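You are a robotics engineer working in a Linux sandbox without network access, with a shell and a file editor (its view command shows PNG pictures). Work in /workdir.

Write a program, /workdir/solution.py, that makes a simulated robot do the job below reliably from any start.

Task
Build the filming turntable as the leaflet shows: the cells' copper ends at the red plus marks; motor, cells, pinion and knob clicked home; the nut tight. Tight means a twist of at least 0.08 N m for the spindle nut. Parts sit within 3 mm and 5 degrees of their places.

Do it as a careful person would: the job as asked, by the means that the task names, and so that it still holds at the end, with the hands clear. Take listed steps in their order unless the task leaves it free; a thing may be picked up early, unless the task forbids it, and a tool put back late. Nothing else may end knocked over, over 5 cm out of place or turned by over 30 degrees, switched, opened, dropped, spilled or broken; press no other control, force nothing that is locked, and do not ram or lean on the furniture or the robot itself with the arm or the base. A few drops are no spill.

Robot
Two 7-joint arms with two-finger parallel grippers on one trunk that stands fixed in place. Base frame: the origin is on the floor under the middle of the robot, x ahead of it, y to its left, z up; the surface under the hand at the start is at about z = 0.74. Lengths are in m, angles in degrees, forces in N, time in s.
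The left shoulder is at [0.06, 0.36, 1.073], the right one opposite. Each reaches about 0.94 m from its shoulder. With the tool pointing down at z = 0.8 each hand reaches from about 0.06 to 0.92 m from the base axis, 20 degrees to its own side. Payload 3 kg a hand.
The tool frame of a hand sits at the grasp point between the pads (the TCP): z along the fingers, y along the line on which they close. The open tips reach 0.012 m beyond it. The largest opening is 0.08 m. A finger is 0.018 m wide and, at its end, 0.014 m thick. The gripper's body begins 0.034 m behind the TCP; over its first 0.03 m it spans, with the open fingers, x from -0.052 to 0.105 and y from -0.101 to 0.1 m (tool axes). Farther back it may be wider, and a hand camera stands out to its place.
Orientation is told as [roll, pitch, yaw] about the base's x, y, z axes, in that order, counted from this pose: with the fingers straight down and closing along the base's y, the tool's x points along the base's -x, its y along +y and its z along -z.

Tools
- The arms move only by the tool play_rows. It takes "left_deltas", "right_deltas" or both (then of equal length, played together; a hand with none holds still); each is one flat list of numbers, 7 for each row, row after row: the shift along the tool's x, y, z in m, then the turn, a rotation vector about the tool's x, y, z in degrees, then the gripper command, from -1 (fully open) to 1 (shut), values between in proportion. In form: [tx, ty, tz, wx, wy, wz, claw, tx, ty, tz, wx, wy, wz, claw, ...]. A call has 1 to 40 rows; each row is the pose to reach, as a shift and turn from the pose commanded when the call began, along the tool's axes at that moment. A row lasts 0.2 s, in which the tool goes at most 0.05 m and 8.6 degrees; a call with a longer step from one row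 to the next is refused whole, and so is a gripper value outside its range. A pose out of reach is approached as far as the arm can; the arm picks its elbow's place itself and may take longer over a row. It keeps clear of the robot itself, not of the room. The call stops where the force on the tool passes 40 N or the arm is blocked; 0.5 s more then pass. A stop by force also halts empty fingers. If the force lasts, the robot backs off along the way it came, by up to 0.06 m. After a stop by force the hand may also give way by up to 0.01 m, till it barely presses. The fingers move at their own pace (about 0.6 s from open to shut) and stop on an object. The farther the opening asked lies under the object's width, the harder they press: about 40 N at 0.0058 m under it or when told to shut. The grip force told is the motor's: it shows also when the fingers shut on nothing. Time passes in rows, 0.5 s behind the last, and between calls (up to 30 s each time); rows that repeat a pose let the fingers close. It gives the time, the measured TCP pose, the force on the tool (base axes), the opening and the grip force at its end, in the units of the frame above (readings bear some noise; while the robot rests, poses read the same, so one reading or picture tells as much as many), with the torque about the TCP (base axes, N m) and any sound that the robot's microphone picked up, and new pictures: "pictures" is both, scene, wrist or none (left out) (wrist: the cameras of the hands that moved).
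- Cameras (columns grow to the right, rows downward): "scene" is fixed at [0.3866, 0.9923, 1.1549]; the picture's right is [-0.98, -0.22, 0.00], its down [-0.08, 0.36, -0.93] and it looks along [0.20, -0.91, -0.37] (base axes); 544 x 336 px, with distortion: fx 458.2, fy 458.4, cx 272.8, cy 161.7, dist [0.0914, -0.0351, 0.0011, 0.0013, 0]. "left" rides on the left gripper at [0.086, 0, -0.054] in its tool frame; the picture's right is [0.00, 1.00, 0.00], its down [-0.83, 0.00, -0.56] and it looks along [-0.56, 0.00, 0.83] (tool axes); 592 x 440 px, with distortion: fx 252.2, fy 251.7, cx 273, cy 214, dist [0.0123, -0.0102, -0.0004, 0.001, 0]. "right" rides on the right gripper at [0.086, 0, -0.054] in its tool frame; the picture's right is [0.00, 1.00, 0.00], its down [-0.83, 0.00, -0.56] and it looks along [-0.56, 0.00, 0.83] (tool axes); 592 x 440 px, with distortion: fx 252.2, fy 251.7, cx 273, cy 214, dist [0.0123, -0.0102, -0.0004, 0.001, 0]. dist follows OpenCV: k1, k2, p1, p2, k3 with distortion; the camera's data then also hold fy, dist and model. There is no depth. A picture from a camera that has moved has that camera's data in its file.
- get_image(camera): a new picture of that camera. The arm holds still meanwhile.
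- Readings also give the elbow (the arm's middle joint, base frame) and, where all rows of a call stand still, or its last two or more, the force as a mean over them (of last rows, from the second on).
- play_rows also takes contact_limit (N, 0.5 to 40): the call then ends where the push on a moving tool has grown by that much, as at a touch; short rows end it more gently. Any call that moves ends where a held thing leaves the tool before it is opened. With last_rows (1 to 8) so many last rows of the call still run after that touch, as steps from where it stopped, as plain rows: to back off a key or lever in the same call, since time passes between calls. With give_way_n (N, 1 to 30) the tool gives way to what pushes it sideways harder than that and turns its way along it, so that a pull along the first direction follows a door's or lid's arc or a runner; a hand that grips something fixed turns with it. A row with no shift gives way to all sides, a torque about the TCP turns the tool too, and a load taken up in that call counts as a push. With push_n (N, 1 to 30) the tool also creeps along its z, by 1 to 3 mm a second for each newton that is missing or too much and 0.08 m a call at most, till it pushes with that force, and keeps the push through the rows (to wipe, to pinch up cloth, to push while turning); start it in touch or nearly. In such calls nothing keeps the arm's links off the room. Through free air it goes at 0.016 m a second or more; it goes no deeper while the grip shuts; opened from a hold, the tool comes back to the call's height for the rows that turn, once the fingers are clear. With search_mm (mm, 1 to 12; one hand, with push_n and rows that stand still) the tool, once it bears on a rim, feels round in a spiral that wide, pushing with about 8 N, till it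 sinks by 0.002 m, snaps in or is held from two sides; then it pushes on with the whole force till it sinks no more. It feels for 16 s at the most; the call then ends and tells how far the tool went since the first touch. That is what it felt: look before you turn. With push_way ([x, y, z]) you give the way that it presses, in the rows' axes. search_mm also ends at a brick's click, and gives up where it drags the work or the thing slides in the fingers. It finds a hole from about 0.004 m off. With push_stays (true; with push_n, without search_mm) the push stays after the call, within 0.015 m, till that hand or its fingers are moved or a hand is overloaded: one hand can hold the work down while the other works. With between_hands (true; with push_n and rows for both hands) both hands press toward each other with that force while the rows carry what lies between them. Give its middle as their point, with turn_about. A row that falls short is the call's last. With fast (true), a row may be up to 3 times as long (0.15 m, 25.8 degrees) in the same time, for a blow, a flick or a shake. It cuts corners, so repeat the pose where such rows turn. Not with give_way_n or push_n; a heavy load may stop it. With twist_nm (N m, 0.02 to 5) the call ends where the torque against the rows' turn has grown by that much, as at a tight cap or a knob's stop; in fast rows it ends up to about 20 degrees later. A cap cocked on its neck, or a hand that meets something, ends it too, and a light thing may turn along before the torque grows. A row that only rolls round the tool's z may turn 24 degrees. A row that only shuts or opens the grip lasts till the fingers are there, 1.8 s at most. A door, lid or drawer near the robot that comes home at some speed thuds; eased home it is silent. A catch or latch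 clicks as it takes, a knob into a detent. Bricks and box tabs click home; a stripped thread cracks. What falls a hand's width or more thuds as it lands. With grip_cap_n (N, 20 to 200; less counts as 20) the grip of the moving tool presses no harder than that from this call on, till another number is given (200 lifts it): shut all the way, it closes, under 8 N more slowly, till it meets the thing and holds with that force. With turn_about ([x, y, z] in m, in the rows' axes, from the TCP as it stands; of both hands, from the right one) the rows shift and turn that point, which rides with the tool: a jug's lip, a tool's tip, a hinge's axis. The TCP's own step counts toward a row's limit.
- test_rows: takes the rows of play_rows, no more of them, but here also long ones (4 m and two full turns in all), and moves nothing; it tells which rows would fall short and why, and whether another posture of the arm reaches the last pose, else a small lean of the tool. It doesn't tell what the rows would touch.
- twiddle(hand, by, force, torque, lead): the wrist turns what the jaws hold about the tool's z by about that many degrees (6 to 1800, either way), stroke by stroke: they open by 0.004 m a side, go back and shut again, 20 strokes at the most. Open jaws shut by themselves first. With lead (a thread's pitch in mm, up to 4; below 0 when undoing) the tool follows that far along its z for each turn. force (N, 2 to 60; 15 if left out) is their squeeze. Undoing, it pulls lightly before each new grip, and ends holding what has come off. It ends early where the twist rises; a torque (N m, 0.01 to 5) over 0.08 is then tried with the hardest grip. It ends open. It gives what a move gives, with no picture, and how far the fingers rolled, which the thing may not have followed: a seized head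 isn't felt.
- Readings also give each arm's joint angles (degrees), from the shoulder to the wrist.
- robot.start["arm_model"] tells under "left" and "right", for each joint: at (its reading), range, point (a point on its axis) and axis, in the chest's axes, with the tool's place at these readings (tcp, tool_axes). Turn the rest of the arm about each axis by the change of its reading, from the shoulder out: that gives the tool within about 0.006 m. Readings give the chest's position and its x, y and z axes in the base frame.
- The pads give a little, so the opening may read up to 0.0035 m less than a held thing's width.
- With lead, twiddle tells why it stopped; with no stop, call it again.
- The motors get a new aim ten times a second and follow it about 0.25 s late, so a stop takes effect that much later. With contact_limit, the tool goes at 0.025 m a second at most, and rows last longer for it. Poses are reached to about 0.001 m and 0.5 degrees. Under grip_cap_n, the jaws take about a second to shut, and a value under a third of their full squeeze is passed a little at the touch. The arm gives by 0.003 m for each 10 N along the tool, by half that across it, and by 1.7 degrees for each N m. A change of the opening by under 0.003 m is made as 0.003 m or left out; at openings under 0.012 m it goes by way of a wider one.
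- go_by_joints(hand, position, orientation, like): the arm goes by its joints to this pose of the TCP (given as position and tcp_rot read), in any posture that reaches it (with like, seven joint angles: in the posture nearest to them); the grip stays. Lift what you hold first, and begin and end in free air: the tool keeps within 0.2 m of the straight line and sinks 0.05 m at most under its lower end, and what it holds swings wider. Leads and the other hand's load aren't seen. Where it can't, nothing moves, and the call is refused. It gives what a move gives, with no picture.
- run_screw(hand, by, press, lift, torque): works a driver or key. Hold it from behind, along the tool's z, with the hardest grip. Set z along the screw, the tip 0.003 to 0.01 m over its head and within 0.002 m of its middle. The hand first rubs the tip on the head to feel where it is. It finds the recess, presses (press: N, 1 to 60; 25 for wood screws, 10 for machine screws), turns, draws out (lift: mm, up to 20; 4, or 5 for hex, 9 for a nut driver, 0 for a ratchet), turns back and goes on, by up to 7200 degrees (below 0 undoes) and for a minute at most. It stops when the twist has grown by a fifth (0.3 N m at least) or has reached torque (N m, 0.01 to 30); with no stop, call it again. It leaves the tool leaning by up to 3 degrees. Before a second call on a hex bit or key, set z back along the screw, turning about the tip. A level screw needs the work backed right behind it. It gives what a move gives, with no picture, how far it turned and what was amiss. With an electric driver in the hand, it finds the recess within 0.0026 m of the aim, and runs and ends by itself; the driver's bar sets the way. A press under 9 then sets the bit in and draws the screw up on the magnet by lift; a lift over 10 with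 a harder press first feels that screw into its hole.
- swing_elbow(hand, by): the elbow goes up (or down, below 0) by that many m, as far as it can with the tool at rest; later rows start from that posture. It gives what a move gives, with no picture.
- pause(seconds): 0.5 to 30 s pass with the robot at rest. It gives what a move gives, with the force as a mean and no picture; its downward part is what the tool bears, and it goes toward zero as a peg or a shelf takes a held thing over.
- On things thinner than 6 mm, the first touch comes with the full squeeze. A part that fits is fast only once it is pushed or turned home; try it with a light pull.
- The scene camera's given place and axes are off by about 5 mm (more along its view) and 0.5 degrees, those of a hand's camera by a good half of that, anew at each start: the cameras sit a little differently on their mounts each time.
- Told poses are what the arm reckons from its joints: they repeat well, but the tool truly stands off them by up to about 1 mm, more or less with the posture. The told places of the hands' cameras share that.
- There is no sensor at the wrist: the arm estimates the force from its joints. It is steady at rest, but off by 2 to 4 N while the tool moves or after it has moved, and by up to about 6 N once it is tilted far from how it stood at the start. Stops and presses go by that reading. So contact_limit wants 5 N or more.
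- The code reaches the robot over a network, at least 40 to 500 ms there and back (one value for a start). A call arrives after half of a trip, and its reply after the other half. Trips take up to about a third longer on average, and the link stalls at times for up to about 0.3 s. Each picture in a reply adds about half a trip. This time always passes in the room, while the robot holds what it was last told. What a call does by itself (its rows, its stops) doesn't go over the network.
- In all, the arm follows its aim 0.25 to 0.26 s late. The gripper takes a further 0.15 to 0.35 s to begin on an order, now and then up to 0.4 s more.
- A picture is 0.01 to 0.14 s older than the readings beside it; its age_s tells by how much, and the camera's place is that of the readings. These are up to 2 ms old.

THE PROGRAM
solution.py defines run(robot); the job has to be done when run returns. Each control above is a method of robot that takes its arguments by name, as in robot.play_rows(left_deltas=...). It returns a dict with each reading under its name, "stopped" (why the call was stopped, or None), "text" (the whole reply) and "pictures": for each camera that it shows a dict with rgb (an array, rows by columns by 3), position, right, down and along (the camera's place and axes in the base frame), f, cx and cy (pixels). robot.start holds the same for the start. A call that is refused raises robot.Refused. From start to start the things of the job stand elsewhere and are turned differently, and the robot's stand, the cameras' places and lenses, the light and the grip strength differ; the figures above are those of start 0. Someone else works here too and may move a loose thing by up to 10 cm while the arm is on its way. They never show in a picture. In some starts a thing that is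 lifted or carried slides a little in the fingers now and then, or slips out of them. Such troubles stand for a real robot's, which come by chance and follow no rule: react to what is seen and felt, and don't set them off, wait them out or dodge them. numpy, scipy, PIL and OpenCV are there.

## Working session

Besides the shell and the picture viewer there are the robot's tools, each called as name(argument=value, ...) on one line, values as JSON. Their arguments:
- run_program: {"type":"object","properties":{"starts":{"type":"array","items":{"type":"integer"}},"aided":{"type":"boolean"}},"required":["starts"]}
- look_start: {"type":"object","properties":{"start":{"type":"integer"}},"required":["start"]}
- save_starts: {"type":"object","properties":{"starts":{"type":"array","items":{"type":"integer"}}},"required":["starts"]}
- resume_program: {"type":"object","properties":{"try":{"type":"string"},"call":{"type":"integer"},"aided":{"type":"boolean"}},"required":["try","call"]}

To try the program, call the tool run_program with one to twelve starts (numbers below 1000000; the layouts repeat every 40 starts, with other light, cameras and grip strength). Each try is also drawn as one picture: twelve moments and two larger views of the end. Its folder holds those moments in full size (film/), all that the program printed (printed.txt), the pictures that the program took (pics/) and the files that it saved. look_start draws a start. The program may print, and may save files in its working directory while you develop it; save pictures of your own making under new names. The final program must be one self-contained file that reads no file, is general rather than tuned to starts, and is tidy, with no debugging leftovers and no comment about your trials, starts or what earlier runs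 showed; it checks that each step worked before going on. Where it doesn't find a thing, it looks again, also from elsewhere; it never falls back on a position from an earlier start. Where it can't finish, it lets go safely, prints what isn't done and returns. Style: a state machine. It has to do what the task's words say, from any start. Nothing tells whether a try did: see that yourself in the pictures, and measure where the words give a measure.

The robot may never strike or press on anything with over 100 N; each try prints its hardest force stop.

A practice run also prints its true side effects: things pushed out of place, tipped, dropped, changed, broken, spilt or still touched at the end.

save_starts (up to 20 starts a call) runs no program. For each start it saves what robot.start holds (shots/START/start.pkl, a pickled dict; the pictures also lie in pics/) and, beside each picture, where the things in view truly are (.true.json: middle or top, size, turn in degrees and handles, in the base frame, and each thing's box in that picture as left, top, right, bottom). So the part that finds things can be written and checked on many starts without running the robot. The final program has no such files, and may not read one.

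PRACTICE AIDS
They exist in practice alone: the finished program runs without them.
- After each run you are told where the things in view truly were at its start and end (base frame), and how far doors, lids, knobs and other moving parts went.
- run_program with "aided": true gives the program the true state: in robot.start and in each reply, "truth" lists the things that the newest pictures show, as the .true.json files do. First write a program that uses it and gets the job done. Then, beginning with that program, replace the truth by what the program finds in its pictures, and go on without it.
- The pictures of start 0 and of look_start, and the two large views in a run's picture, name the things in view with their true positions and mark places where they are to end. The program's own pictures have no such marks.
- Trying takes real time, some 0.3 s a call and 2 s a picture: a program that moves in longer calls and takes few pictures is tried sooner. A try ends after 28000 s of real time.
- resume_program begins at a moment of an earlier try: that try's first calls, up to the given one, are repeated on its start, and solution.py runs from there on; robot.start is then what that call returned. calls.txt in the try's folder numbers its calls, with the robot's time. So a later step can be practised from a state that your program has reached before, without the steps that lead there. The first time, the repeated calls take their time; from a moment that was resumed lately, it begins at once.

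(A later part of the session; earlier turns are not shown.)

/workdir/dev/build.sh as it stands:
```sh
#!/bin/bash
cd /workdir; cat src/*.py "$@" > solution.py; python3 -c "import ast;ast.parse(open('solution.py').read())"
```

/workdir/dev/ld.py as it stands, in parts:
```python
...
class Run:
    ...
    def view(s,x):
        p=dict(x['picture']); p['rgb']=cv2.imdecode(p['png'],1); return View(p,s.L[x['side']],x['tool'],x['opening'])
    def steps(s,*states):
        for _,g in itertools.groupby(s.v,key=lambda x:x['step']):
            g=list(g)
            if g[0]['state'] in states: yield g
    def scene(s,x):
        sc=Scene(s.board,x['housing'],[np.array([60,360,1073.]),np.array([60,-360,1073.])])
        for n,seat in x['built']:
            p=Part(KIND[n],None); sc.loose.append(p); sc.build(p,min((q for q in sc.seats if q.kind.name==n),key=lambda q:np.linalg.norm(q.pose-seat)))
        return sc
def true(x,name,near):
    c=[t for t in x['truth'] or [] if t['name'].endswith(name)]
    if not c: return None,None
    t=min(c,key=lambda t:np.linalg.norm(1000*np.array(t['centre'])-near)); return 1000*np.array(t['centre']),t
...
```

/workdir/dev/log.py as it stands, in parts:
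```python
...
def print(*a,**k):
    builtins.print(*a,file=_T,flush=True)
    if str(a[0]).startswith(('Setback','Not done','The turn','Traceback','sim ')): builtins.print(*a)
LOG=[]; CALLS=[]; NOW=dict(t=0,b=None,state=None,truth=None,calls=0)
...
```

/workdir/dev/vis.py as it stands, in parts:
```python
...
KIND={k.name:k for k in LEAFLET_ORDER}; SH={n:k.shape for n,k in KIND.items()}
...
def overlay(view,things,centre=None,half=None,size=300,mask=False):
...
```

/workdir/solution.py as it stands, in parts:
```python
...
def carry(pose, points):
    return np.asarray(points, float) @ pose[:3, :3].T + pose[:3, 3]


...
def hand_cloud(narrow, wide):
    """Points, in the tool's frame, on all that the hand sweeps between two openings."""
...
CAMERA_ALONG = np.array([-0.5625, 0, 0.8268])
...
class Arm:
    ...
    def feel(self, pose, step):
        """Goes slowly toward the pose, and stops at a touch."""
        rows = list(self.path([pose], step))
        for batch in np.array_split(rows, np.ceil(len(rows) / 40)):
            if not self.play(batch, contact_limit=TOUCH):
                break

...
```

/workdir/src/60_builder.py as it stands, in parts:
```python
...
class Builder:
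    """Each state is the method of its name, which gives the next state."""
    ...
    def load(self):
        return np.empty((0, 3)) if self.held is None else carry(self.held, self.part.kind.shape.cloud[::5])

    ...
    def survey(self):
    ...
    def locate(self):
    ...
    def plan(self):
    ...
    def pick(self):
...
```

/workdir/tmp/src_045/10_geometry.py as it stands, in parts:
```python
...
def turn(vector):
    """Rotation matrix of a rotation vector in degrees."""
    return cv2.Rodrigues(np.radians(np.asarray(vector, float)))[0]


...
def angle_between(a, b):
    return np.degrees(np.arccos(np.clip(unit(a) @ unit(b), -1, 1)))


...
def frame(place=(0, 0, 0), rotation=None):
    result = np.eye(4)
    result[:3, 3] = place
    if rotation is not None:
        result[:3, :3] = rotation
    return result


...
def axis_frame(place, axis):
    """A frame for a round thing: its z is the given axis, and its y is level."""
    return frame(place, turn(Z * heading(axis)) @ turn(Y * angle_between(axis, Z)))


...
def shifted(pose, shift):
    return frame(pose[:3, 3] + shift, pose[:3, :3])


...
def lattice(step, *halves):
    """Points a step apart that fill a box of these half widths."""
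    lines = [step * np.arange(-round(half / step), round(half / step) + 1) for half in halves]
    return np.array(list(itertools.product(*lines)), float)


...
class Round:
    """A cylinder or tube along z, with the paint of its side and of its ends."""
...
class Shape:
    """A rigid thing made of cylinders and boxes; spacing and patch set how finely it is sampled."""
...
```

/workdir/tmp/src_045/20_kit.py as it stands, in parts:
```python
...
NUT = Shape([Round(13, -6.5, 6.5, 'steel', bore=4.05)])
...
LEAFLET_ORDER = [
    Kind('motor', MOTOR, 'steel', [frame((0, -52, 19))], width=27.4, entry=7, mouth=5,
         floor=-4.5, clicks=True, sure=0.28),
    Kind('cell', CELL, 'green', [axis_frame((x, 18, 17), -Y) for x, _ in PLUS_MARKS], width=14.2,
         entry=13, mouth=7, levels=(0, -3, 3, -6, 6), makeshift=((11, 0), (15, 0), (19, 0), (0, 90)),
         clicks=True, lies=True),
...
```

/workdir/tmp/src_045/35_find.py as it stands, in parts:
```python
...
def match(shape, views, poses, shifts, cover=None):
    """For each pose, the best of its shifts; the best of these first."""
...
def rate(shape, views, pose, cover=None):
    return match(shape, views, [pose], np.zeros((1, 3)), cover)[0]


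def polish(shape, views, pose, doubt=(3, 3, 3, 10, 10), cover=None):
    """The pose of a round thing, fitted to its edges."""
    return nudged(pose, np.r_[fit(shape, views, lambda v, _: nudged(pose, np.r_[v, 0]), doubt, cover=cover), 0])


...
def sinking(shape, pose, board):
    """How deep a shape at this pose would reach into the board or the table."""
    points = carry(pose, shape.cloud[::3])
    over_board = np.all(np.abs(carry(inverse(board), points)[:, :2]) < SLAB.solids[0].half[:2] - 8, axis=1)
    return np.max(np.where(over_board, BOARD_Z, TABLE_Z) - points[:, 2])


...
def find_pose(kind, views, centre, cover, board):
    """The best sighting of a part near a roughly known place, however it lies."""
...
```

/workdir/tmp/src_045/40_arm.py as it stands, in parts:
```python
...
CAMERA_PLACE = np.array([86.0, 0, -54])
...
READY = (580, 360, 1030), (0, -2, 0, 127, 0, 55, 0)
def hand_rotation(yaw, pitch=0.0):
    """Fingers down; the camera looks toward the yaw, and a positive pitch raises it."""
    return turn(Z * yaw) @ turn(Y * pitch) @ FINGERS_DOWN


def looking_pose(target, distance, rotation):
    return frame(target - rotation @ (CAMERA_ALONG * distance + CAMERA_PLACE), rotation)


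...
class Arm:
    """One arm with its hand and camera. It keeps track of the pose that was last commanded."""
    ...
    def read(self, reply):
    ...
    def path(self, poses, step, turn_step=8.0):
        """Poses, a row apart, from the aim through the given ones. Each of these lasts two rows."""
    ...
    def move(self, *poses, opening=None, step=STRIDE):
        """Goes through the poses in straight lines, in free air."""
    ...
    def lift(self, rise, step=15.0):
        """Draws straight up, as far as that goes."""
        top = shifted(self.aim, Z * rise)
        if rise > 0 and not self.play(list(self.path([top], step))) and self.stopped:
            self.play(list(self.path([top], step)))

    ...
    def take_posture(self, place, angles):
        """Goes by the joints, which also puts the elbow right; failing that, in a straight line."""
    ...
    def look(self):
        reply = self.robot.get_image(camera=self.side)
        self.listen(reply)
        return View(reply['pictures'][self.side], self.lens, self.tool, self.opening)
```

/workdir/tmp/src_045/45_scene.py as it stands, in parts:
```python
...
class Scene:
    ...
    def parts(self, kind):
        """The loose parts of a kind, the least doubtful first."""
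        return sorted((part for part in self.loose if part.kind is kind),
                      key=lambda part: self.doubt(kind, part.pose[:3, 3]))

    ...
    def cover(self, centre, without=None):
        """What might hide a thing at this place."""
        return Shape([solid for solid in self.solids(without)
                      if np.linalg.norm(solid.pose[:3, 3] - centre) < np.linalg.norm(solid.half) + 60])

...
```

```bash
cd /workdir && cat > tmp/nut39.py <<'EOF'
exec(open('/workdir/dev/ld.py').read())
from PIL import Image
ims=[]
for d in sys.argv[1:]:
  R=Run(d)
  for g in R.steps('LOCATE'):
    x=g[-1]
    if x['kind']!='nut': continue
    c,t=true(x,'nut',0)
    if c is None or np.linalg.norm(c-x['part'][:3,3])>30: continue
    sc=R.scene(x); V=[R.view(y) for y in g]; k=KIND['nut']; cover=sc.cover(x['part'][:3,3])
    r=find_pose(k,V,x['part'][:3,3],cover,sc.board)
    b=c-sc.board[:3,3]; out=-X if b[0]<-150 else Y*np.sign(b[1]); T=axis_frame(c,turn(np.cross(Z,out)*t['tilt'])@Z)
    T=polish(NUT,V,match(NUT,V,[T],lattice(0.5,2,2,2),cover)[0].pose,cover=cover); rt=rate(NUT,V,T,cover)
    print(R.name,x['step'],'found',r.pose[:3,3]-c,'tilt %.0f ev %.0f q %.2f sink %.1f'%(angle_between(r.pose[:3,2],Z),r.evidence,r.quality,sinking(NUT,r.pose,sc.board)),'| true tilt',t['tilt'],T[:3,3]-c,'ev %.0f q %.2f sink %.1f'%(rt.evidence,rt.quality,sinking(NUT,T,sc.board)))
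    for v in V: ims+=[overlay(v,[],c,30,200),overlay(v,[(NUT,r.pose)],c,30,200),overlay(v,[(NUT,T)],c,30,200)]
Image.fromarray(np.vstack([np.hstack(ims[i:i+6]) for i in range(0,len(ims),6)])).save('tmp/nut39.png')
EOF
ls -d runs/*start{39,79,119,159,199,239,279,0,40,80,120,160,200,240,280} 2>/dev/null | tr '\n' ' '; python3 tmp/nut39.py runs/045_start279 runs/044_start279 runs/042_start200
```

```text
runs/004_start0 runs/011_start0 runs/018_start39 runs/021_start0 runs/023_start40 runs/023_start79 runs/033_start80 runs/042_start200 runs/044_start279 runs/045_start279 045_start279 99 found [ 0.77 -0.47  0.03] tilt 43 ev 184 q 0.39 sink 2.6 | true tilt 43 [ 0.76 -0.47  0.06] ev 184 q 0.39 sink 2.5
045_start279 111 found [ 2.49  1.25 -3.88] tilt 41 ev 129 q 0.28 sink 6.3 | true tilt 43 [ 0.24 -0.49  0.56] ev 141 q 0.30 sink 2.1
044_start279 129 found [ 0.71 -0.5   0.2 ] tilt 43 ev 234 q 0.49 sink 2.4 | true tilt 44 [ 0.73 -0.49  0.2 ] ev 235 q 0.49 sink 2.5
044_start279 133 found [ 1.02 -0.43  0.34] tilt 0 ev 272 q 0.55 sink 0.2 | true tilt 0 [ 0.94 -0.54  0.44] ev 273 q 0.55 sink 0.3
042_start200 100 found [-0.55 -0.    0.48] tilt 36 ev 236 q 0.52 sink 2.5 | true tilt 37 [-0.57  0.    0.48] ev 232 q 0.51 sink 2.4
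042_start200 104 found [-0.54  0.05  0.36] tilt 0 ev 233 q 0.46 sink 0.1 | true tilt 0 [-0.56 -0.03  0.38] ev 235 q 0.48 sink 0.3
```

View /workdir/tmp/nut39.png

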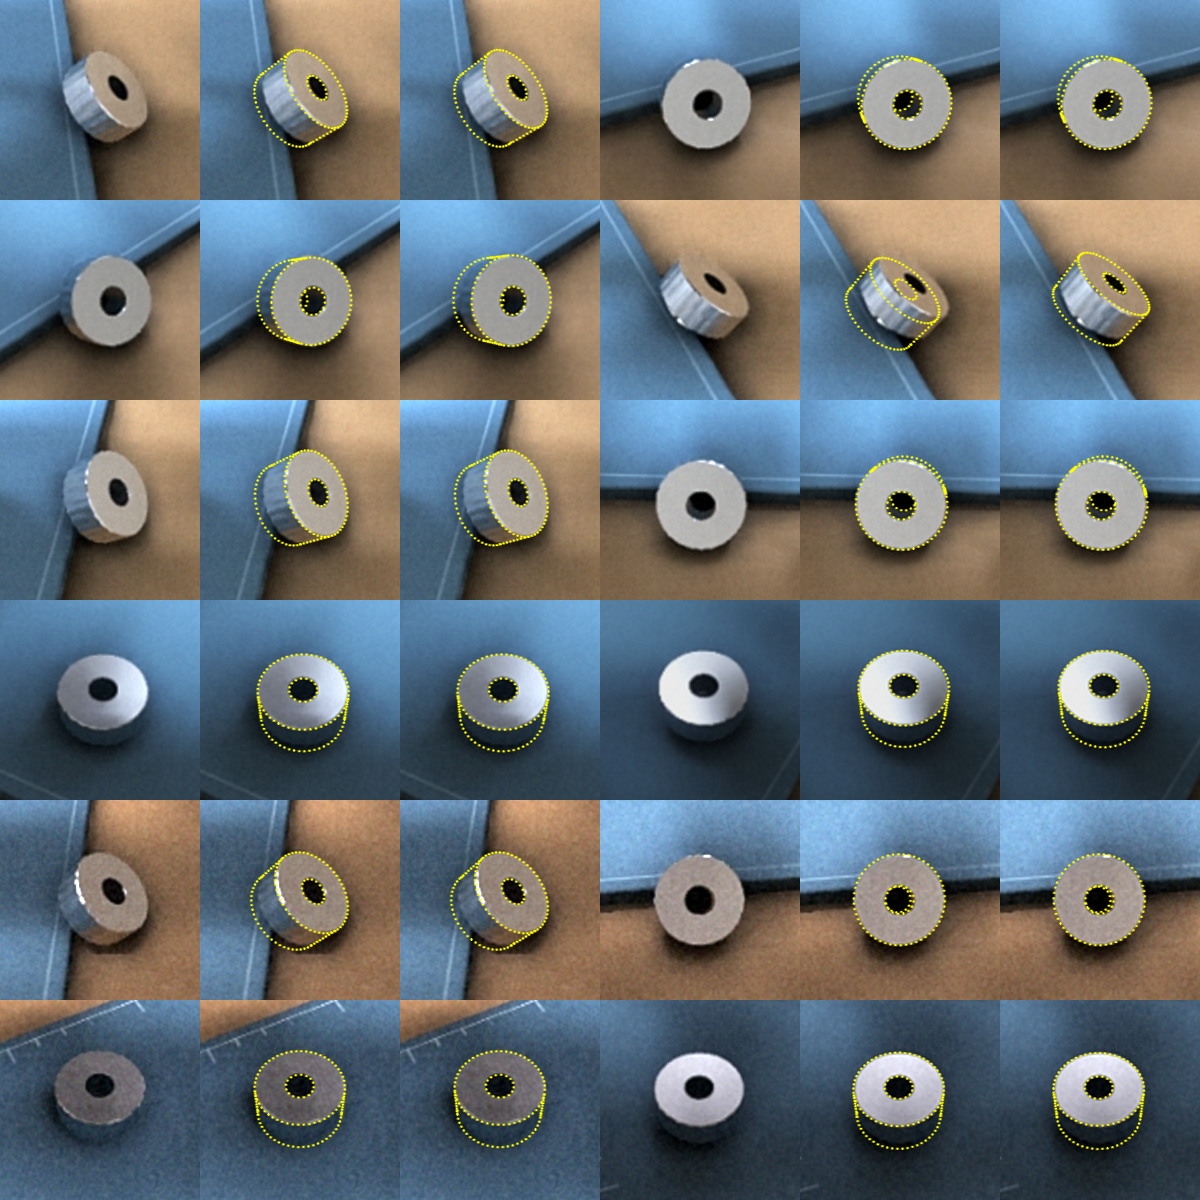

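```bash
cd /workdir && cat tmp/loc.py; ls tmp/*.pkl; grep -h "LOCATE nut" runs/04[2345]*/trace.txt | wc -l
```

```text
exec(open('/workdir/dev/ld.py').read())
import os
if not os.path.exists('tmp/loc.pkl'):
    cases=[]; n=0
    for d in sorted(glob.glob('runs/0[234]*_start*/log.pkl')):
        if d<'runs/028' or '036'<=d[5:8]<='041': continue
        R=Run(os.path.dirname(d))
        for g in R.steps('LOCATE'):
            x=g[0]
            if not x['truth'] or len(g)<2: continue
            c,t=true(x,x['kind'],x['part'][:3,3])
            if t is None or np.linalg.norm(c-x['part'][:3,3])>20: continue
            k=KIND[x['kind']]; n+=1
            if np.linalg.norm((c-x['housing'][:3,3])[:2])<130: continue
            if (not k.lies and t['tilt']>8) or n%14==0: cases.append((R.name,g,R.L,R.board,c,t))
    pickle.dump(cases,open('tmp/loc.pkl','wb')); print(len(cases)); sys.exit()
cases=pickle.load(open('tmp/loc.pkl','rb')); out={}
half=int(sys.argv[2])
for i,(name,g,L,board,c,t) in enumerate(cases):
    if i%2!=half: continue
    R=Run.__new__(Run); R.L,R.board=L,board
    views=[R.view(x) for x in g]; sc=R.scene(g[0]); k=KIND[g[0]['kind']]; c0=g[0]['part'][:3,3]
    t0=time.time()
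    s=sc.find(k,views,c0) if hasattr(sc,'find') else find_pose(k,views,c0,sc.cover(c0),board)
    tilt=angle_between(s.pose[:3,2],Z); dt=0 if k.lies else min(abs(tilt-t['tilt']),abs(180-tilt-t['tilt']) if k.reversible else 999)
    out[i]=(name,k.name,t['tilt'],tilt,np.linalg.norm(s.pose[:3,3]-c),dt,s.evidence,s.quality,time.time()-t0,sinking(k.shape,s.pose,board))
pickle.dump(out,open('tmp/loc_%s_%d.pkl'%(sys.argv[1],half),'wb'))
tmp/cases.pkl
tmp/elb.pkl
tmp/holds_old.pkl
tmp/loc.pkl
tmp/loc_a_0.pkl
tmp/loc_a_1.pkl
tmp/loc_b_0.pkl
tmp/loc_b_1.pkl
tmp/locq.pkl
tmp/poses.pkl
tmp/relx.pkl
75
```

```bash
cd /workdir && cat > tmp/nutcases.py <<'EOF'
exec(open('/workdir/dev/ld.py').read())
import os
from PIL import Image
cases=[]; ims=[]
for d in sorted(glob.glob('runs/0[234]*_start*/log.pkl')):
    if d<'runs/028' or '036'<=d[5:8]<='041': continue
    R=Run(os.path.dirname(d))
    for g in R.steps('LOCATE'):
        x=g[0]
        if not x['truth'] or len(g)<2 or x['kind'] not in ('nut','knob','motor','plinth'): continue
        c,t=true(g[-1],x['kind'],x['part'][:3,3])
        ok=t is not None and np.linalg.norm(c-x['part'][:3,3])<20
        if x['kind']=='nut' or not ok: cases.append((R.name,g,R.L,R.board,c,t,ok))
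        if ok and x['kind']=='nut' and t['tilt']>50: print(R.name,t); ims+=[overlay(R.view(y),[],c,25,250) for y in g]
    if d>'runs/045_start310' and len(ims)<12:
        for g in R.steps('ALIGN','CHECK'):
            if g[0]['kind']=='nut':
                c,t=true(g[0],'nut',0)
                if t: ims+=[overlay(R.view(g[0]),[],c,25,250)]
pickle.dump(cases,open('tmp/nutcases.pkl','wb')); print(len(cases),sum(c[-1] for c in cases))
ims=ims[:15]; ims+=[ims[0]*0]*(-len(ims)%5)
Image.fromarray(np.vstack([np.hstack(ims[i:i+5]) for i in range(0,len(ims),5)])).save('tmp/nutu.png')
EOF
python3 tmp/nutcases.py; grep -A12 '"spindle nut"' shots/0/pics/*scene*.true.json | head -30
```

```text
202 107
{"time_s": 0.0, "things": [{"name": "small gear", "centre": [0.499, -0.08, 0.746], "size": [0.027, 0.026, 0.012], "yaw": -61.0, "tilt": 0, "foot_top_z": [0.74, 0.752], "box": [316, 150, 328, 158]}, {"name": "large gear", "centre": [0.775, -0.239, 0.755], "size": [0.059, 0.059, 0.014], "yaw": 156.0, "tilt": 0, "foot_top_z": [0.748, 0.762], "box": [224, 121, 246, 130]}, {"name": "orange roller", "centre": [0.835, 0.084, 0.756], "size": [0.022, 0.016, 0.016], "yaw": -89.0, "tilt": 0, "foot_top_z": [0.748, 0.764], "box": [165, 158, 173, 167]}, {"name": "orange roller", "centre": [0.754, 0.226, 0.756], "size": [0.022, 0.016, 0.016], "yaw": -141.0, "tilt": 0, "foot_top_z": [0.748, 0.764], "box": [171, 188, 182, 196]}, {"name": "orange roller", "centre": [0.798, 0.186, 0.756], "size": [0.022, 0.016, 0.016], "yaw": 147.0, "tilt": 0, "foot_top_z": [0.748, 0.764], "box": [161, 178, 169, 186]}, {"name": "black platter", "centre": [0.741, 0.424, 0.763], "size": [0.184, 0.184, 0.016], "yaw": -105.0, "tilt": 0, "foot_top_z": [0.755, 0.771], "box": [69, 216, 192, 283]}, {"name": "display plinth",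 "centre": [0.804, -0.086, 0.764], "size": [0.056, 0.056, 0.032], "yaw": -52.0, "tilt": 0, "foot_top_z": [0.748, 0.78], "box": [196, 128, 219, 147]}, {"name": "gear motor", "centre": [0.623, -0.044, 0.761], "size": [0.027, 0.027, 0.026], "yaw": 158.0, "tilt": 0, "foot_top_z": [0.748, 0.774], "box": [265, 143, 276, 155]}, {"name": "green cell", "centre": [0.522, 0.332, 0.752], "size": [0.048, 0.014, 0.014], "yaw": -176.0, "tilt": 11, "foot_top_z": [0.74, 0.763], "box": [264, 226, 295, 242]}, {"name": "green cell", "centre": [0.645, 0.26, 0.759], "size": [0.048, 0.014, 0.014], "yaw": -90.0, "tilt": 4, "foot_top_z": [0.751, 0.767], "box": [215, 195, 230, 213]}, {"name": "brass pinion", "centre": [0.67, -0.055, 0.759], "size": [0.017, 0.016, 0.009], "yaw": -90.0, "tilt": 0, "foot_top_z": [0.755, 0.764], "box": [249, 143, 258, 148]}, {"name": "speed knob", "centre": [0.618, -0.295, 0.756], "size": [0.022, 0.022, 0.016], "yaw": -97.0, "tilt": 0, "foot_top_z": [0.748, 0.764], "box": [288, 118, 295, 126]}, {"name": "spindle nut", "centre": [0.684, -0.312, 0.751], "size": [0.026, 0.025, 0.013], "yaw": -20.0, "tilt": 39, "foot_top_z": [0.735, 0.766], "box": [266, 117, 275, 122]}, {"name": "turntable housing", "centre": [0.657, 0.095, 0.78], "size": [0.18, 0.216, 0.065], "yaw": -90.0, "tilt": 0, "foot_top_z": [0.748, 0.813], "box": [193, 146, 292, 190]}, {"name": "blue kit board", "centre": [0.705, 0.095, 0.753], "size": [0.8, 0.33, 0.027], "yaw": -90.0, "tilt": 0, "foot_top_z": [0.74, 0.767], "box": [30, 118, 318, 302]}, {"name": "turntable leaflet", "centre": [0.975, 0.095, 0.873], "size": [0.42, 0.193, 0.265], "yaw": -90.0, "tilt": 0, "foot_top_z": [0.74, 1.005], "box": [-5, 36, 186, 212]}]}
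```

View /workdir/tmp/nutu.png

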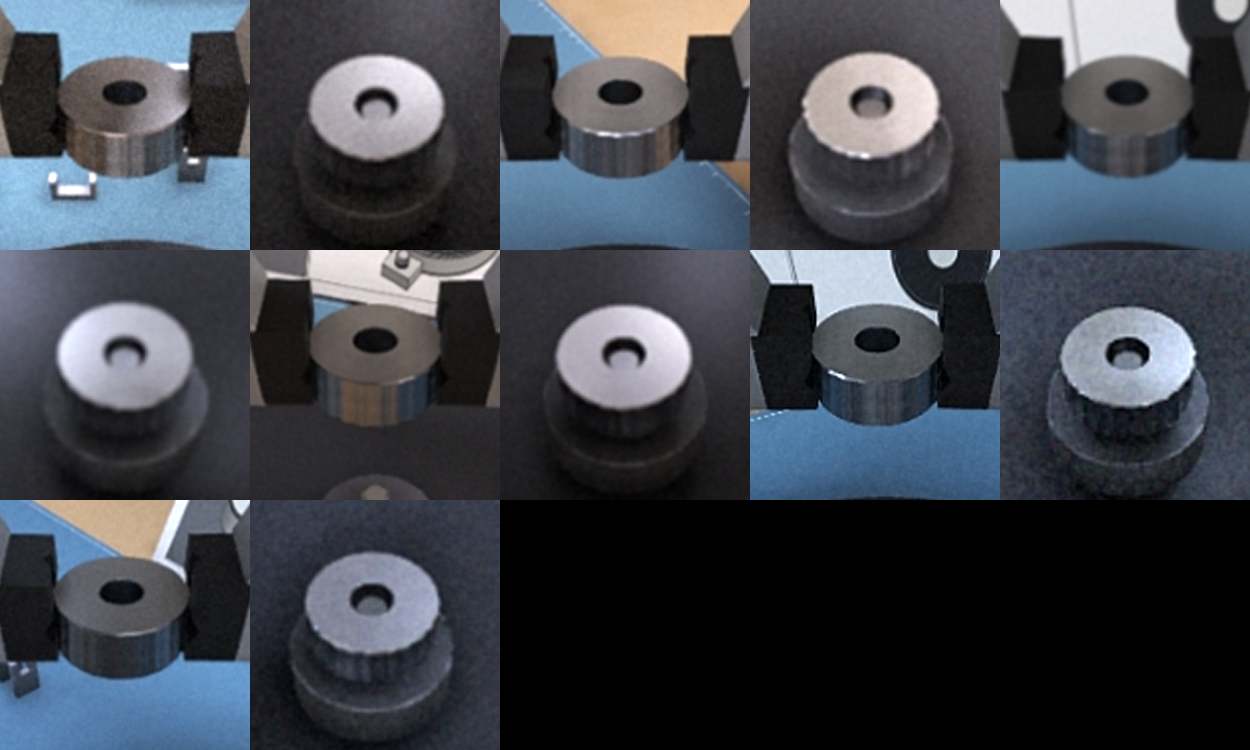

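```bash
cd /workdir && cat > tmp/nutvar.py <<'EOF'
exec(open('/workdir/dev/ld.py').read())
cases=pickle.load(open('tmp/nutcases.pkl','rb'))
T=[c for c in cases if c[-1]]
T=[c for i,c in enumerate(T) if c[5]['tilt']>8 or i%6==0]
var={b:Shape([Round(13,b,6.5,'steel',bore=4.05)]+([Round(8,-6.5,b,'steel',bore=4.05)] if b>-6.4 else [])) for b in(-6.5,-4.5,-4,-3.5,-3,-2.5)}
Q=[]
for name,g,L,board,c,t,ok in T:
    R=Run.__new__(Run); R.L,R.board=L,board
    V=[R.view(x) for x in g]; b=c-board[:3,3]; out=-X if b[0]<-150 else Y*np.sign(b[1]); P=axis_frame(c,turn(np.cross(Z,out)*t['tilt'])@Z)
    q=[]
    for s in var.values():
        p=polish(s,V,match(s,V,[P],lattice(0.5,2,2,2))[0].pose); q.append(rate(s,V,p).quality)
    Q.append(q); print(name,t['tilt'],np.array(q))
print(np.mean(Q,0))
EOF
python3 tmp/nutvar.py
```

```text
028_start41 0 [0.51 0.49 0.49 0.5  0.51 0.52]
028_start50 0 [0.51 0.53 0.54 0.55 0.54 0.54]
029_start57 0 [0.48 0.46 0.46 0.47 0.48 0.48]
029_start63 0 [0.53 0.49 0.51 0.53 0.53 0.54]
029_start69 0 [0.52 0.51 0.51 0.51 0.51 0.51]
033_start101 0 [0.56 0.54 0.54 0.55 0.54 0.55]
033_start80 37 [0.51 0.55 0.56 0.57 0.58 0.59]
033_start93 0 [0.57 0.55 0.55 0.56 0.56 0.56]
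034_start83 0 [0.51 0.49 0.51 0.51 0.54 0.54]
042_start200 37 [0.51 0.54 0.56 0.57 0.59 0.6 ]
042_start200 0 [0.47 0.47 0.47 0.48 0.48 0.49]
042_start212 0 [0.57 0.55 0.54 0.56 0.55 0.55]
042_start231 0 [0.52 0.51 0.53 0.55 0.56 0.57]
043_start246 0 [0.53 0.5  0.52 0.53 0.54 0.54]
043_start255 0 [0.63 0.59 0.58 0.58 0.59 0.59]
043_start274 0 [0.49 0.5  0.51 0.53 0.53 0.54]
044_start263 0 [0.51 0.47 0.49 0.5  0.52 0.52]
044_start279 44 [0.49 0.5  0.51 0.53 0.54 0.55]
044_start292 0 [0.52 0.51 0.51 0.51 0.51 0.51]
045_start279 43 [0.39 0.38 0.4  0.43 0.44 0.44]
045_start279 43 [0.3  0.33 0.34 0.36 0.37 0.36]
045_start306 0 [0.45 0.44 0.45 0.46 0.47 0.47]
045_start312 0 [0.57 0.57 0.56 0.57 0.57 0.57]
[0.51 0.5  0.51 0.52 0.52 0.53]
```

```bash
cd /workdir && ls runs/00[1-9]*/pics | head -60; ls tmp/*.png | head -80 | tr '\n' ' '; cat dev/exp.py | head -40
```

```text
runs/002_start1/pics:
000_left.json
000_left.png
000_right.json
000_right.png
000_scene.json
000_scene.png

runs/004_start0/pics:
000_left.json
000_left.png
000_right.json
000_right.png
000_scene.json
000_scene.png
002_left.json
002_left.png
003_left.json
003_left.png
005_left.json
005_left.png
006_left.json
006_left.png
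007_left.json
007_left.png
008_left.json
008_left.png
010_left.json
010_left.png
011_left.json
011_left.png
012_left.json
012_left.png
014_left.json
014_left.png
015_left.json
015_left.png
016_left.json
016_left.png
018_left.json
018_left.png
019_left.json
019_left.png
021_left.json
021_left.png
022_left.json
022_left.png
024_left.json
024_left.png

runs/005_start5/pics:
000_left.json
000_left.png
000_right.json
000_right.png
000_scene.json
000_scene.png
002_left.json
002_left.png
003_left.json
tmp/a.png tmp/b.png tmp/nut39.png tmp/nutu.png tmp/o.png tmp/plus_all.png tmp/scenes0.png tmp/scenes1.png 
import pickle
np.set_printoptions(precision=1,suppress=True,linewidth=200)
class Lab:
    def __init__(s,robot,H):
        s.robot=robot; s.L=Arm(robot,'left'); s.R=Arm(robot,'right'); s.H=np.array([*H,748.0]); s.n=0
    def truth(s,arm=None,name=None,near=None):
        r=s.robot.get_image(camera=arm.side if arm else 'scene')
        s.T=r['truth']
        if arm:
            s.n+=1; pickle.dump(dict(picture=r['pictures'][arm.side],tool=arm.tool,opening=arm.opening,truth=r['truth'],side=arm.side),open(f'v{s.n:02d}.pkl','wb'))
        if name:
            c=[t for t in s.T if name in t['name']]
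            if not c: return None
            if near is not None: c.sort(key=lambda t:np.linalg.norm(np.array(t['centre'])*1000-near))
            return np.array(c[0]['centre'])*1000,c[0]
    def tell(s,arm,name,near=None):
        r=s.truth(arm,name,near)
        print('   truth',name,None if r is None else (r[0]-s.H,'tilt',r[1]['tilt'],'yaw',r[1]['yaw']),[ (np.array(t['centre'])*1000-s.H+[18,0,0],t['yaw'],t['tilt']) for t in s.T if 'housing' in t['name']])
    def say(s,arm,lab):
        extra=[l[:34] if l.startswith('stopped in row') and 'changed by as much' in l else l for l in arm.text.split('\n') if not l.startswith(('left joints','right joints','left_','right_','chest','time_s','pictures','truth','stops so far'))]
        print(lab,arm.tool[:3,3]-s.H,'F',arm.force,'w %.1f'%arm.opening,*extra)
    def pick(s,arm,name,guess,yaw,dz,width,opening=None,pitch=0,cap=200):
        c=np.array(guess,float)
        for i in range(4):
            R=hand_rotation(yaw,pitch)
            arm.travel(frame(c+Z*(dz+40),R),opening=opening or width+16)
            r=s.truth(arm,name,c) or s.truth(None,name,c)
            moved=np.linalg.norm(r[0]-c); c=r[0]
            if moved<3: break
        arm.move(frame(c+Z*(dz+15),R)); arm.move(frame(c+Z*dz,R),step=4,contact_limit=8)
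        arm.asked_opening=0; arm.play([arm.aim]*2,grip_cap_n=cap); arm.play([arm.aim]*4)
        s.say(arm,'grip '+name)
        arm.move(shifted(arm.aim,Z*40),step=10)
        r=s.truth(arm,name,c+Z*40)
        off=inverse(arm.tool)@np.r_[r[0],1]
        print('   in hand',off[:3],r[1]['tilt'],'w',arm.opening)
        return off[:3]
    def press(s,a,name,forces,near=None,**kw):
        for n in forces:
```

```bash
cd /workdir && cat > tmp/nutexp.py <<'EOF'

def run(robot):
    b=NOW['b']=Builder(robot); b.survey()
    b.part=b.scene.parts(LEAFLET_ORDER[-2])[0]; b.locate(); b.plan(); b.pick()
    a=b.arm; a.lift(60); o=[x for x in b.arms if x is not a][0]
    a.move(frame((620,70*a.sign,930),hand_rotation(-90*a.sign,30)))
    o.take_posture(*READY); c=(a.tool@b.held)[:3,3]
    for p in (35,50):
        o.move(looking_pose(c,175,hand_rotation(90*a.sign,p))); o.look()
    pickle.dump(dict(views=LOG,calls=CALLS,lens={a.side:(a.lens.error,a.lens.white) for a in b.arms},board=b.scene.board,nut=a.tool@b.held),open('log.pkl','wb'))
EOF
dev/build.sh dev/log.py tmp/nutexp.py
```

```text
(no output)
```

run_program(starts=[312], aided=true)

```text
start 312: the program crashed; ended at 114 s after 62 calls; force stops 0; side effects: tt nut is still touched; picture: runs/046_start312/film.png
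truly, at the start (base frame, m): small gear middle [0.593, -0.146, 0.754], turned -62.0 degrees; large gear middle [0.704, -0.31, 0.755], turned -96.0 degrees; orange roller middle [0.761, 0.082, 0.756], turned -8.0 degrees; orange roller middle [0.771, 0.122, 0.756], turned 13.0 degrees; orange roller middle [0.682, -0.074, 0.756], turned 136.0 degrees; black platter middle [0.736, 0.402, 0.762], turned 98.0 degrees; display plinth middle [0.755, -0.106, 0.764], turned -68.0 degrees; gear motor middle [0.501, -0.222, 0.761], turned -70.0 degrees; green cell middle [0.505, 0.207, 0.755], turned -42.0 degrees; green cell middle [0.595, 0.21, 0.759], turned -90.0 degrees; brass pinion middle [0.62, -0.105, 0.759], turned -90.0 degrees; speed knob middle [0.579, -0.32, 0.756], turned 104.0 degrees; spindle nut middle [0.765, -0.205, 0.754], turned -141.0 degrees; turntable housing middle [0.607, 0.045, 0.78], turned -90.0 degrees; blue kit board middle [0.655, 0.045, 0.753], turned -90.0 degrees
truly, at the end (base frame, m): small gear middle [0.593, -0.146, 0.754], turned -62.0 degrees; large gear middle [0.704, -0.31, 0.755], turned -96.0 degrees; orange roller middle [0.761, 0.082, 0.756], turned -8.0 degrees; orange roller middle [0.682, -0.074, 0.756], turned 136.0 degrees; black platter middle [0.736, 0.402, 0.762], turned 98.0 degrees; display plinth middle [0.755, -0.106, 0.764], turned -68.0 degrees; gear motor middle [0.501, -0.222, 0.761], turned -70.0 degrees; green cell middle [0.505, 0.207, 0.755], turned -42.0 degrees; green cell middle [0.595, 0.21, 0.759], turned -90.0 degrees; brass pinion middle [0.62, -0.105, 0.759], turned -90.0 degrees; speed knob middle [0.579, -0.32, 0.756], turned 104.0 degrees; spindle nut middle [0.621, -0.074, 0.923], turned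 -48.0 degrees; turntable housing middle [0.607, 0.045, 0.78], turned -90.0 degrees; blue kit board middle [0.655, 0.045, 0.753], turned -90.0 degrees; turntable leaflet middle [0.93, 0.066, 0.873], turned -89.0 degrees
Traceback (most recent call last):
  File "solution.py", line 2243, in run
    o.move(looking_pose(c,175,hand_rotation(90*a.sign,p))); o.look()
    ~~~~~~^^^^^^^^^^^^^^^^^^^^^^^^^^^^^^^^^^^^^^^^^^^^^^^^
  File "solution.py", line 1082, in move
    raise Mishap(f'the {self.side} hand did not get there: {why}')
<run_path>.Mishap: the left hand did not get there: out of reach
```

```bash
cd /workdir && ls runs/046_start312/pics | tail -6; tail -8 runs/046_start312/calls.txt | cut -c1-200; ls runs/046_start312
```

```text
062_right.json
062_right.png
066_right.json
066_right.png
070_right.json
070_right.png
55 100.2 s get_image
56 101.6 s play_rows
57 103.3 s play_rows
58 105.0 s play_rows
59 109.1 s play_rows
60 111.0 s go_by_joints
61 112.9 s play_rows
62 113.8 s play_rows
calls.txt
film
film.png
pics
printed.txt
solution.py
trace.txt
```

```bash
cd /workdir && cat > tmp/nutexp.py <<'EOF'

def run(robot):
    a=Arm(robot,'right'); a.take_posture(*READY)
    for yaw,d,h in ((0,150,45),(0,115,42),(30,115,42)):
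        R=hand_rotation(yaw,18); eye=np.array([765,-205,748+h])-turn(Z*yaw)@X*d
        p=frame(eye-R@CAMERA_PLACE,R)
        a.move(shifted(p,Z*60),p); robot.get_image(camera='right'); a.lift(60)
EOF
dev/build.sh tmp/nutexp.py
```

```text
(no output)
```

run_program(starts=[312], aided=true)

```text
start 312: the program crashed; ended at 5 s after 2 calls; force stops 1, the hardest at 40 N; side effects: tt board is still touched; picture: runs/047_start312/film.png
truly, at the start (base frame, m): small gear middle [0.593, -0.146, 0.754], turned -62.0 degrees; large gear middle [0.704, -0.31, 0.755], turned -96.0 degrees; orange roller middle [0.761, 0.082, 0.756], turned -8.0 degrees; orange roller middle [0.771, 0.122, 0.756], turned 13.0 degrees; orange roller middle [0.682, -0.074, 0.756], turned 136.0 degrees; black platter middle [0.736, 0.402, 0.762], turned 98.0 degrees; display plinth middle [0.755, -0.106, 0.764], turned -68.0 degrees; gear motor middle [0.501, -0.222, 0.761], turned -70.0 degrees; green cell middle [0.505, 0.207, 0.755], turned -42.0 degrees; green cell middle [0.595, 0.21, 0.759], turned -90.0 degrees; brass pinion middle [0.62, -0.105, 0.759], turned -90.0 degrees; speed knob middle [0.579, -0.32, 0.756], turned 104.0 degrees; spindle nut middle [0.765, -0.205, 0.754], turned -141.0 degrees; turntable housing middle [0.607, 0.045, 0.78], turned -90.0 degrees; blue kit board middle [0.655, 0.045, 0.753], turned -90.0 degrees
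truly, at the end (base frame, m): small gear middle [0.593, -0.146, 0.754], turned -62.0 degrees; large gear middle [0.704, -0.31, 0.755], turned -96.0 degrees; orange roller middle [0.761, 0.082, 0.756], turned -8.0 degrees; orange roller middle [0.771, 0.122, 0.756], turned 13.0 degrees; orange roller middle [0.682, -0.074, 0.756], turned 136.0 degrees; black platter middle [0.736, 0.402, 0.762], turned 98.0 degrees; display plinth middle [0.755, -0.106, 0.764], turned -68.0 degrees; gear motor middle [0.501, -0.222, 0.761], turned -70.0 degrees; green cell middle [0.505, 0.207, 0.755], turned -42.0 degrees; green cell middle [0.595, 0.21, 0.759], turned -90.0 degrees; brass pinion middle [0.62, -0.105, 0.759], turned -90.0 degrees; speed knob middle [0.579, -0.32, 0.756], turned 104.0 degrees; spindle nut middle [0.765, -0.205, 0.754], turned -141.0 degrees; blue kit board middle [0.655, 0.045, 0.753], turned -90.0 degrees; turntable housing middle [0.607, 0.045, 0.78], turned -90.0 degrees; turntable leaflet middle [0.93, 0.066, 0.873], turned -89.0 degrees
Traceback (most recent call last):
  File "solution.py", line 2139, in run
    a.move(shifted(p,Z*60),p); robot.get_image(camera='right'); a.lift(60)
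    ~~~~~~^^^^^^^^^^^^^^^^^^^
  File "solution.py", line 1082, in move
    raise Mishap(f'the {self.side} hand did not get there: {why}')
<run_path>.Mishap: the right hand did not get there: stopped in row 11 (right hand): the force on the tool passed its limit at 40 N (the readings are from after the stop); the commanded pose is now the measured one
```

```bash
cd /workdir && python3 - <<'EOF'
import glob,json,numpy as np
from PIL import Image
ims=[]
for f in sorted(glob.glob('runs/047_start312/pics/*_right.png'))[1:]:
    j=json.load(open(f[:-4]+'.json')); d=np.array([.765,-.205,.7545])-j['position']
    z=d@j['along']; u=j['cx']+j['f']*(d@j['right'])/z; v=j['cy']+j['f']*(d@j['down'])/z; h=j['f']*0.02/z
    ims.append(np.array(Image.open(f).convert('RGB').transform((400,400),Image.EXTENT,(u-h,v-h,u+h,v+h),Image.BICUBIC)))
Image.fromarray((np.hstack(ims)*1.5).clip(0,255).astype('uint8')).save('tmp/a.png')
EOF
```

```text
Traceback (most recent call last):
  File "<stdin>", line 8, in <module>
ValueError: need at least one array to concatenate
```

View /workdir/tmp/a.png

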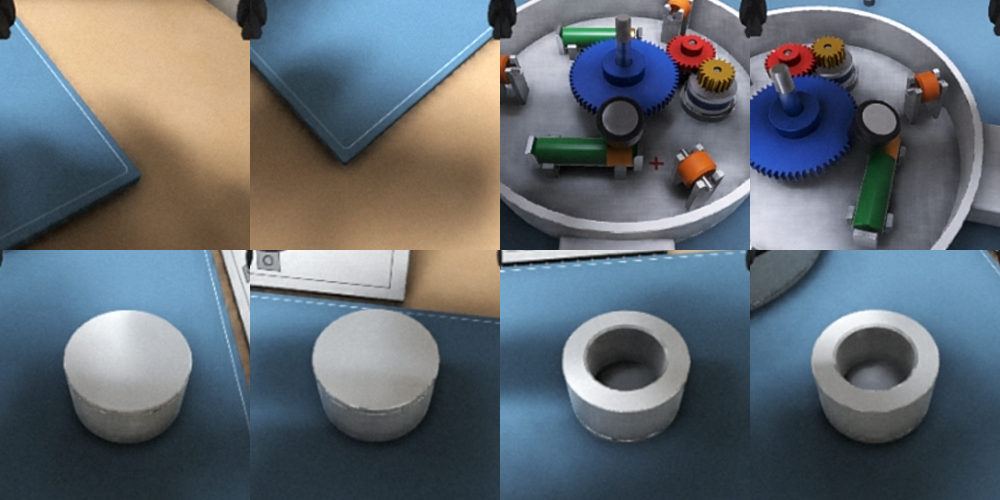

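```bash
cd /workdir && cat > tmp/nutexp.py <<'EOF'

def run(robot):
    a=Arm(robot,'right'); a.take_posture(*READY)
    for yaw,d,h in ((0,150,50),(0,120,50),(30,120,50)):
        R=hand_rotation(yaw,-18); eye=np.array([765,-205,748+h])-turn(Z*yaw)@X*d
        p=frame(eye-R@CAMERA_PLACE,R); low=carry(p,hand_cloud(80,80))[:,2].min(); print(low)
        assert low>760
        a.move(shifted(p,Z*60)); a.feel(p,4); robot.get_image(camera='right'); a.lift(60)
EOF
dev/build.sh tmp/nutexp.py; rm tmp/a.png; python3 -c "
exec(open('solution.py').read())
R=hand_rotation(0,-18); p=frame(np.array([615,-205,798])-R@CAMERA_PLACE,R); print(p[:3,3],carry(p,hand_cloud(80,80))[:,2].min(),R@CAMERA_ALONG)"
```

```text
[ 713.4777781  -205.          773.21840964] 759.0245784913909 [ 0.79046454  0.         -0.61251147]
```

```bash
cd /workdir && sed -i 's/((0,150,50),(0,120,50),(30,120,50))/((0,160,56),(0,130,56),(30,130,56))/' tmp/nutexp.py && dev/build.sh tmp/nutexp.py
```

```text
(no output)
```

run_program(starts=[312], aided=true)

```text
start 312: the program ran to its end; ended at 28 s after 14 calls; force stops 0; side effects: none; picture: runs/048_start312/film.png
truly, at the start (base frame, m): small gear middle [0.593, -0.146, 0.754], turned -62.0 degrees; large gear middle [0.704, -0.31, 0.755], turned -96.0 degrees; orange roller middle [0.761, 0.082, 0.756], turned -8.0 degrees; orange roller middle [0.771, 0.122, 0.756], turned 13.0 degrees; orange roller middle [0.682, -0.074, 0.756], turned 136.0 degrees; black platter middle [0.736, 0.402, 0.762], turned 98.0 degrees; display plinth middle [0.755, -0.106, 0.764], turned -68.0 degrees; gear motor middle [0.501, -0.222, 0.761], turned -70.0 degrees; green cell middle [0.505, 0.207, 0.755], turned -42.0 degrees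; green cell middle [0.595, 0.21, 0.759], turned -90.0 degrees; brass pinion middle [0.62, -0.105, 0.759], turned -90.0 degrees; speed knob middle [0.579, -0.32, 0.756], turned 104.0 degrees; spindle nut middle [0.765, -0.205, 0.754], turned -141.0 degrees; turntable housing middle [0.607, 0.045, 0.78], turned -90.0 degrees; blue kit board middle [0.655, 0.045, 0.753], turned -90.0 degrees
truly, at the end (base frame, m): small gear middle [0.593, -0.146, 0.754], turned -62.0 degrees; large gear middle [0.704, -0.31, 0.755], turned -96.0 degrees; orange roller middle [0.761, 0.082, 0.756], turned -8.0 degrees; orange roller middle [0.771, 0.122, 0.756], turned 13.0 degrees; orange roller middle [0.682, -0.074, 0.756], turned 136.0 degrees; black platter middle [0.736, 0.402, 0.762], turned 98.0 degrees; display plinth middle [0.755, -0.106, 0.764], turned -68.0 degrees; gear motor middle [0.501, -0.222, 0.761], turned -70.0 degrees; green cell middle [0.505, 0.207, 0.755], turned -42.0 degrees; green cell middle [0.595, 0.21, 0.759], turned -90.0 degrees; brass pinion middle [0.62, -0.105, 0.759], turned -90.0 degrees; speed knob middle [0.579, -0.32, 0.756], turned 104.0 degrees; spindle nut middle [0.765, -0.205, 0.754], turned -141.0 degrees; blue kit board middle [0.655, 0.045, 0.753], turned -90.0 degrees; turntable housing middle [0.607, 0.045, 0.78], turned -90.0 degrees; turntable leaflet middle [0.93, 0.066, 0.873], turned -89.0 degrees
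765.0245784913909
765.0245784913909
765.0245784913909
```

```bash
cd /workdir && python3 - <<'EOF'
import glob,json,numpy as np
from PIL import Image
ims=[]
for f in sorted(glob.glob('runs/048_start312/pics/*_right.png'))[1:]:
    j=json.load(open(f[:-4]+'.json')); d=np.array([.765,-.205,.7545])-j['position']
    z=d@j['along']; u=j['cx']+j['f']*(d@j['right'])/z; v=j['cy']+j['f']*(d@j['down'])/z; h=j['f']*0.025/z
    ims.append(np.array(Image.open(f).convert('RGB').transform((400,400),Image.EXTENT,(u-h,v-h,u+h,v+h),Image.BICUBIC)))
Image.fromarray((np.hstack(ims)*1.5).clip(0,255).astype('uint8')).save('tmp/a.png')
EOF
```

```text
(no output)
```

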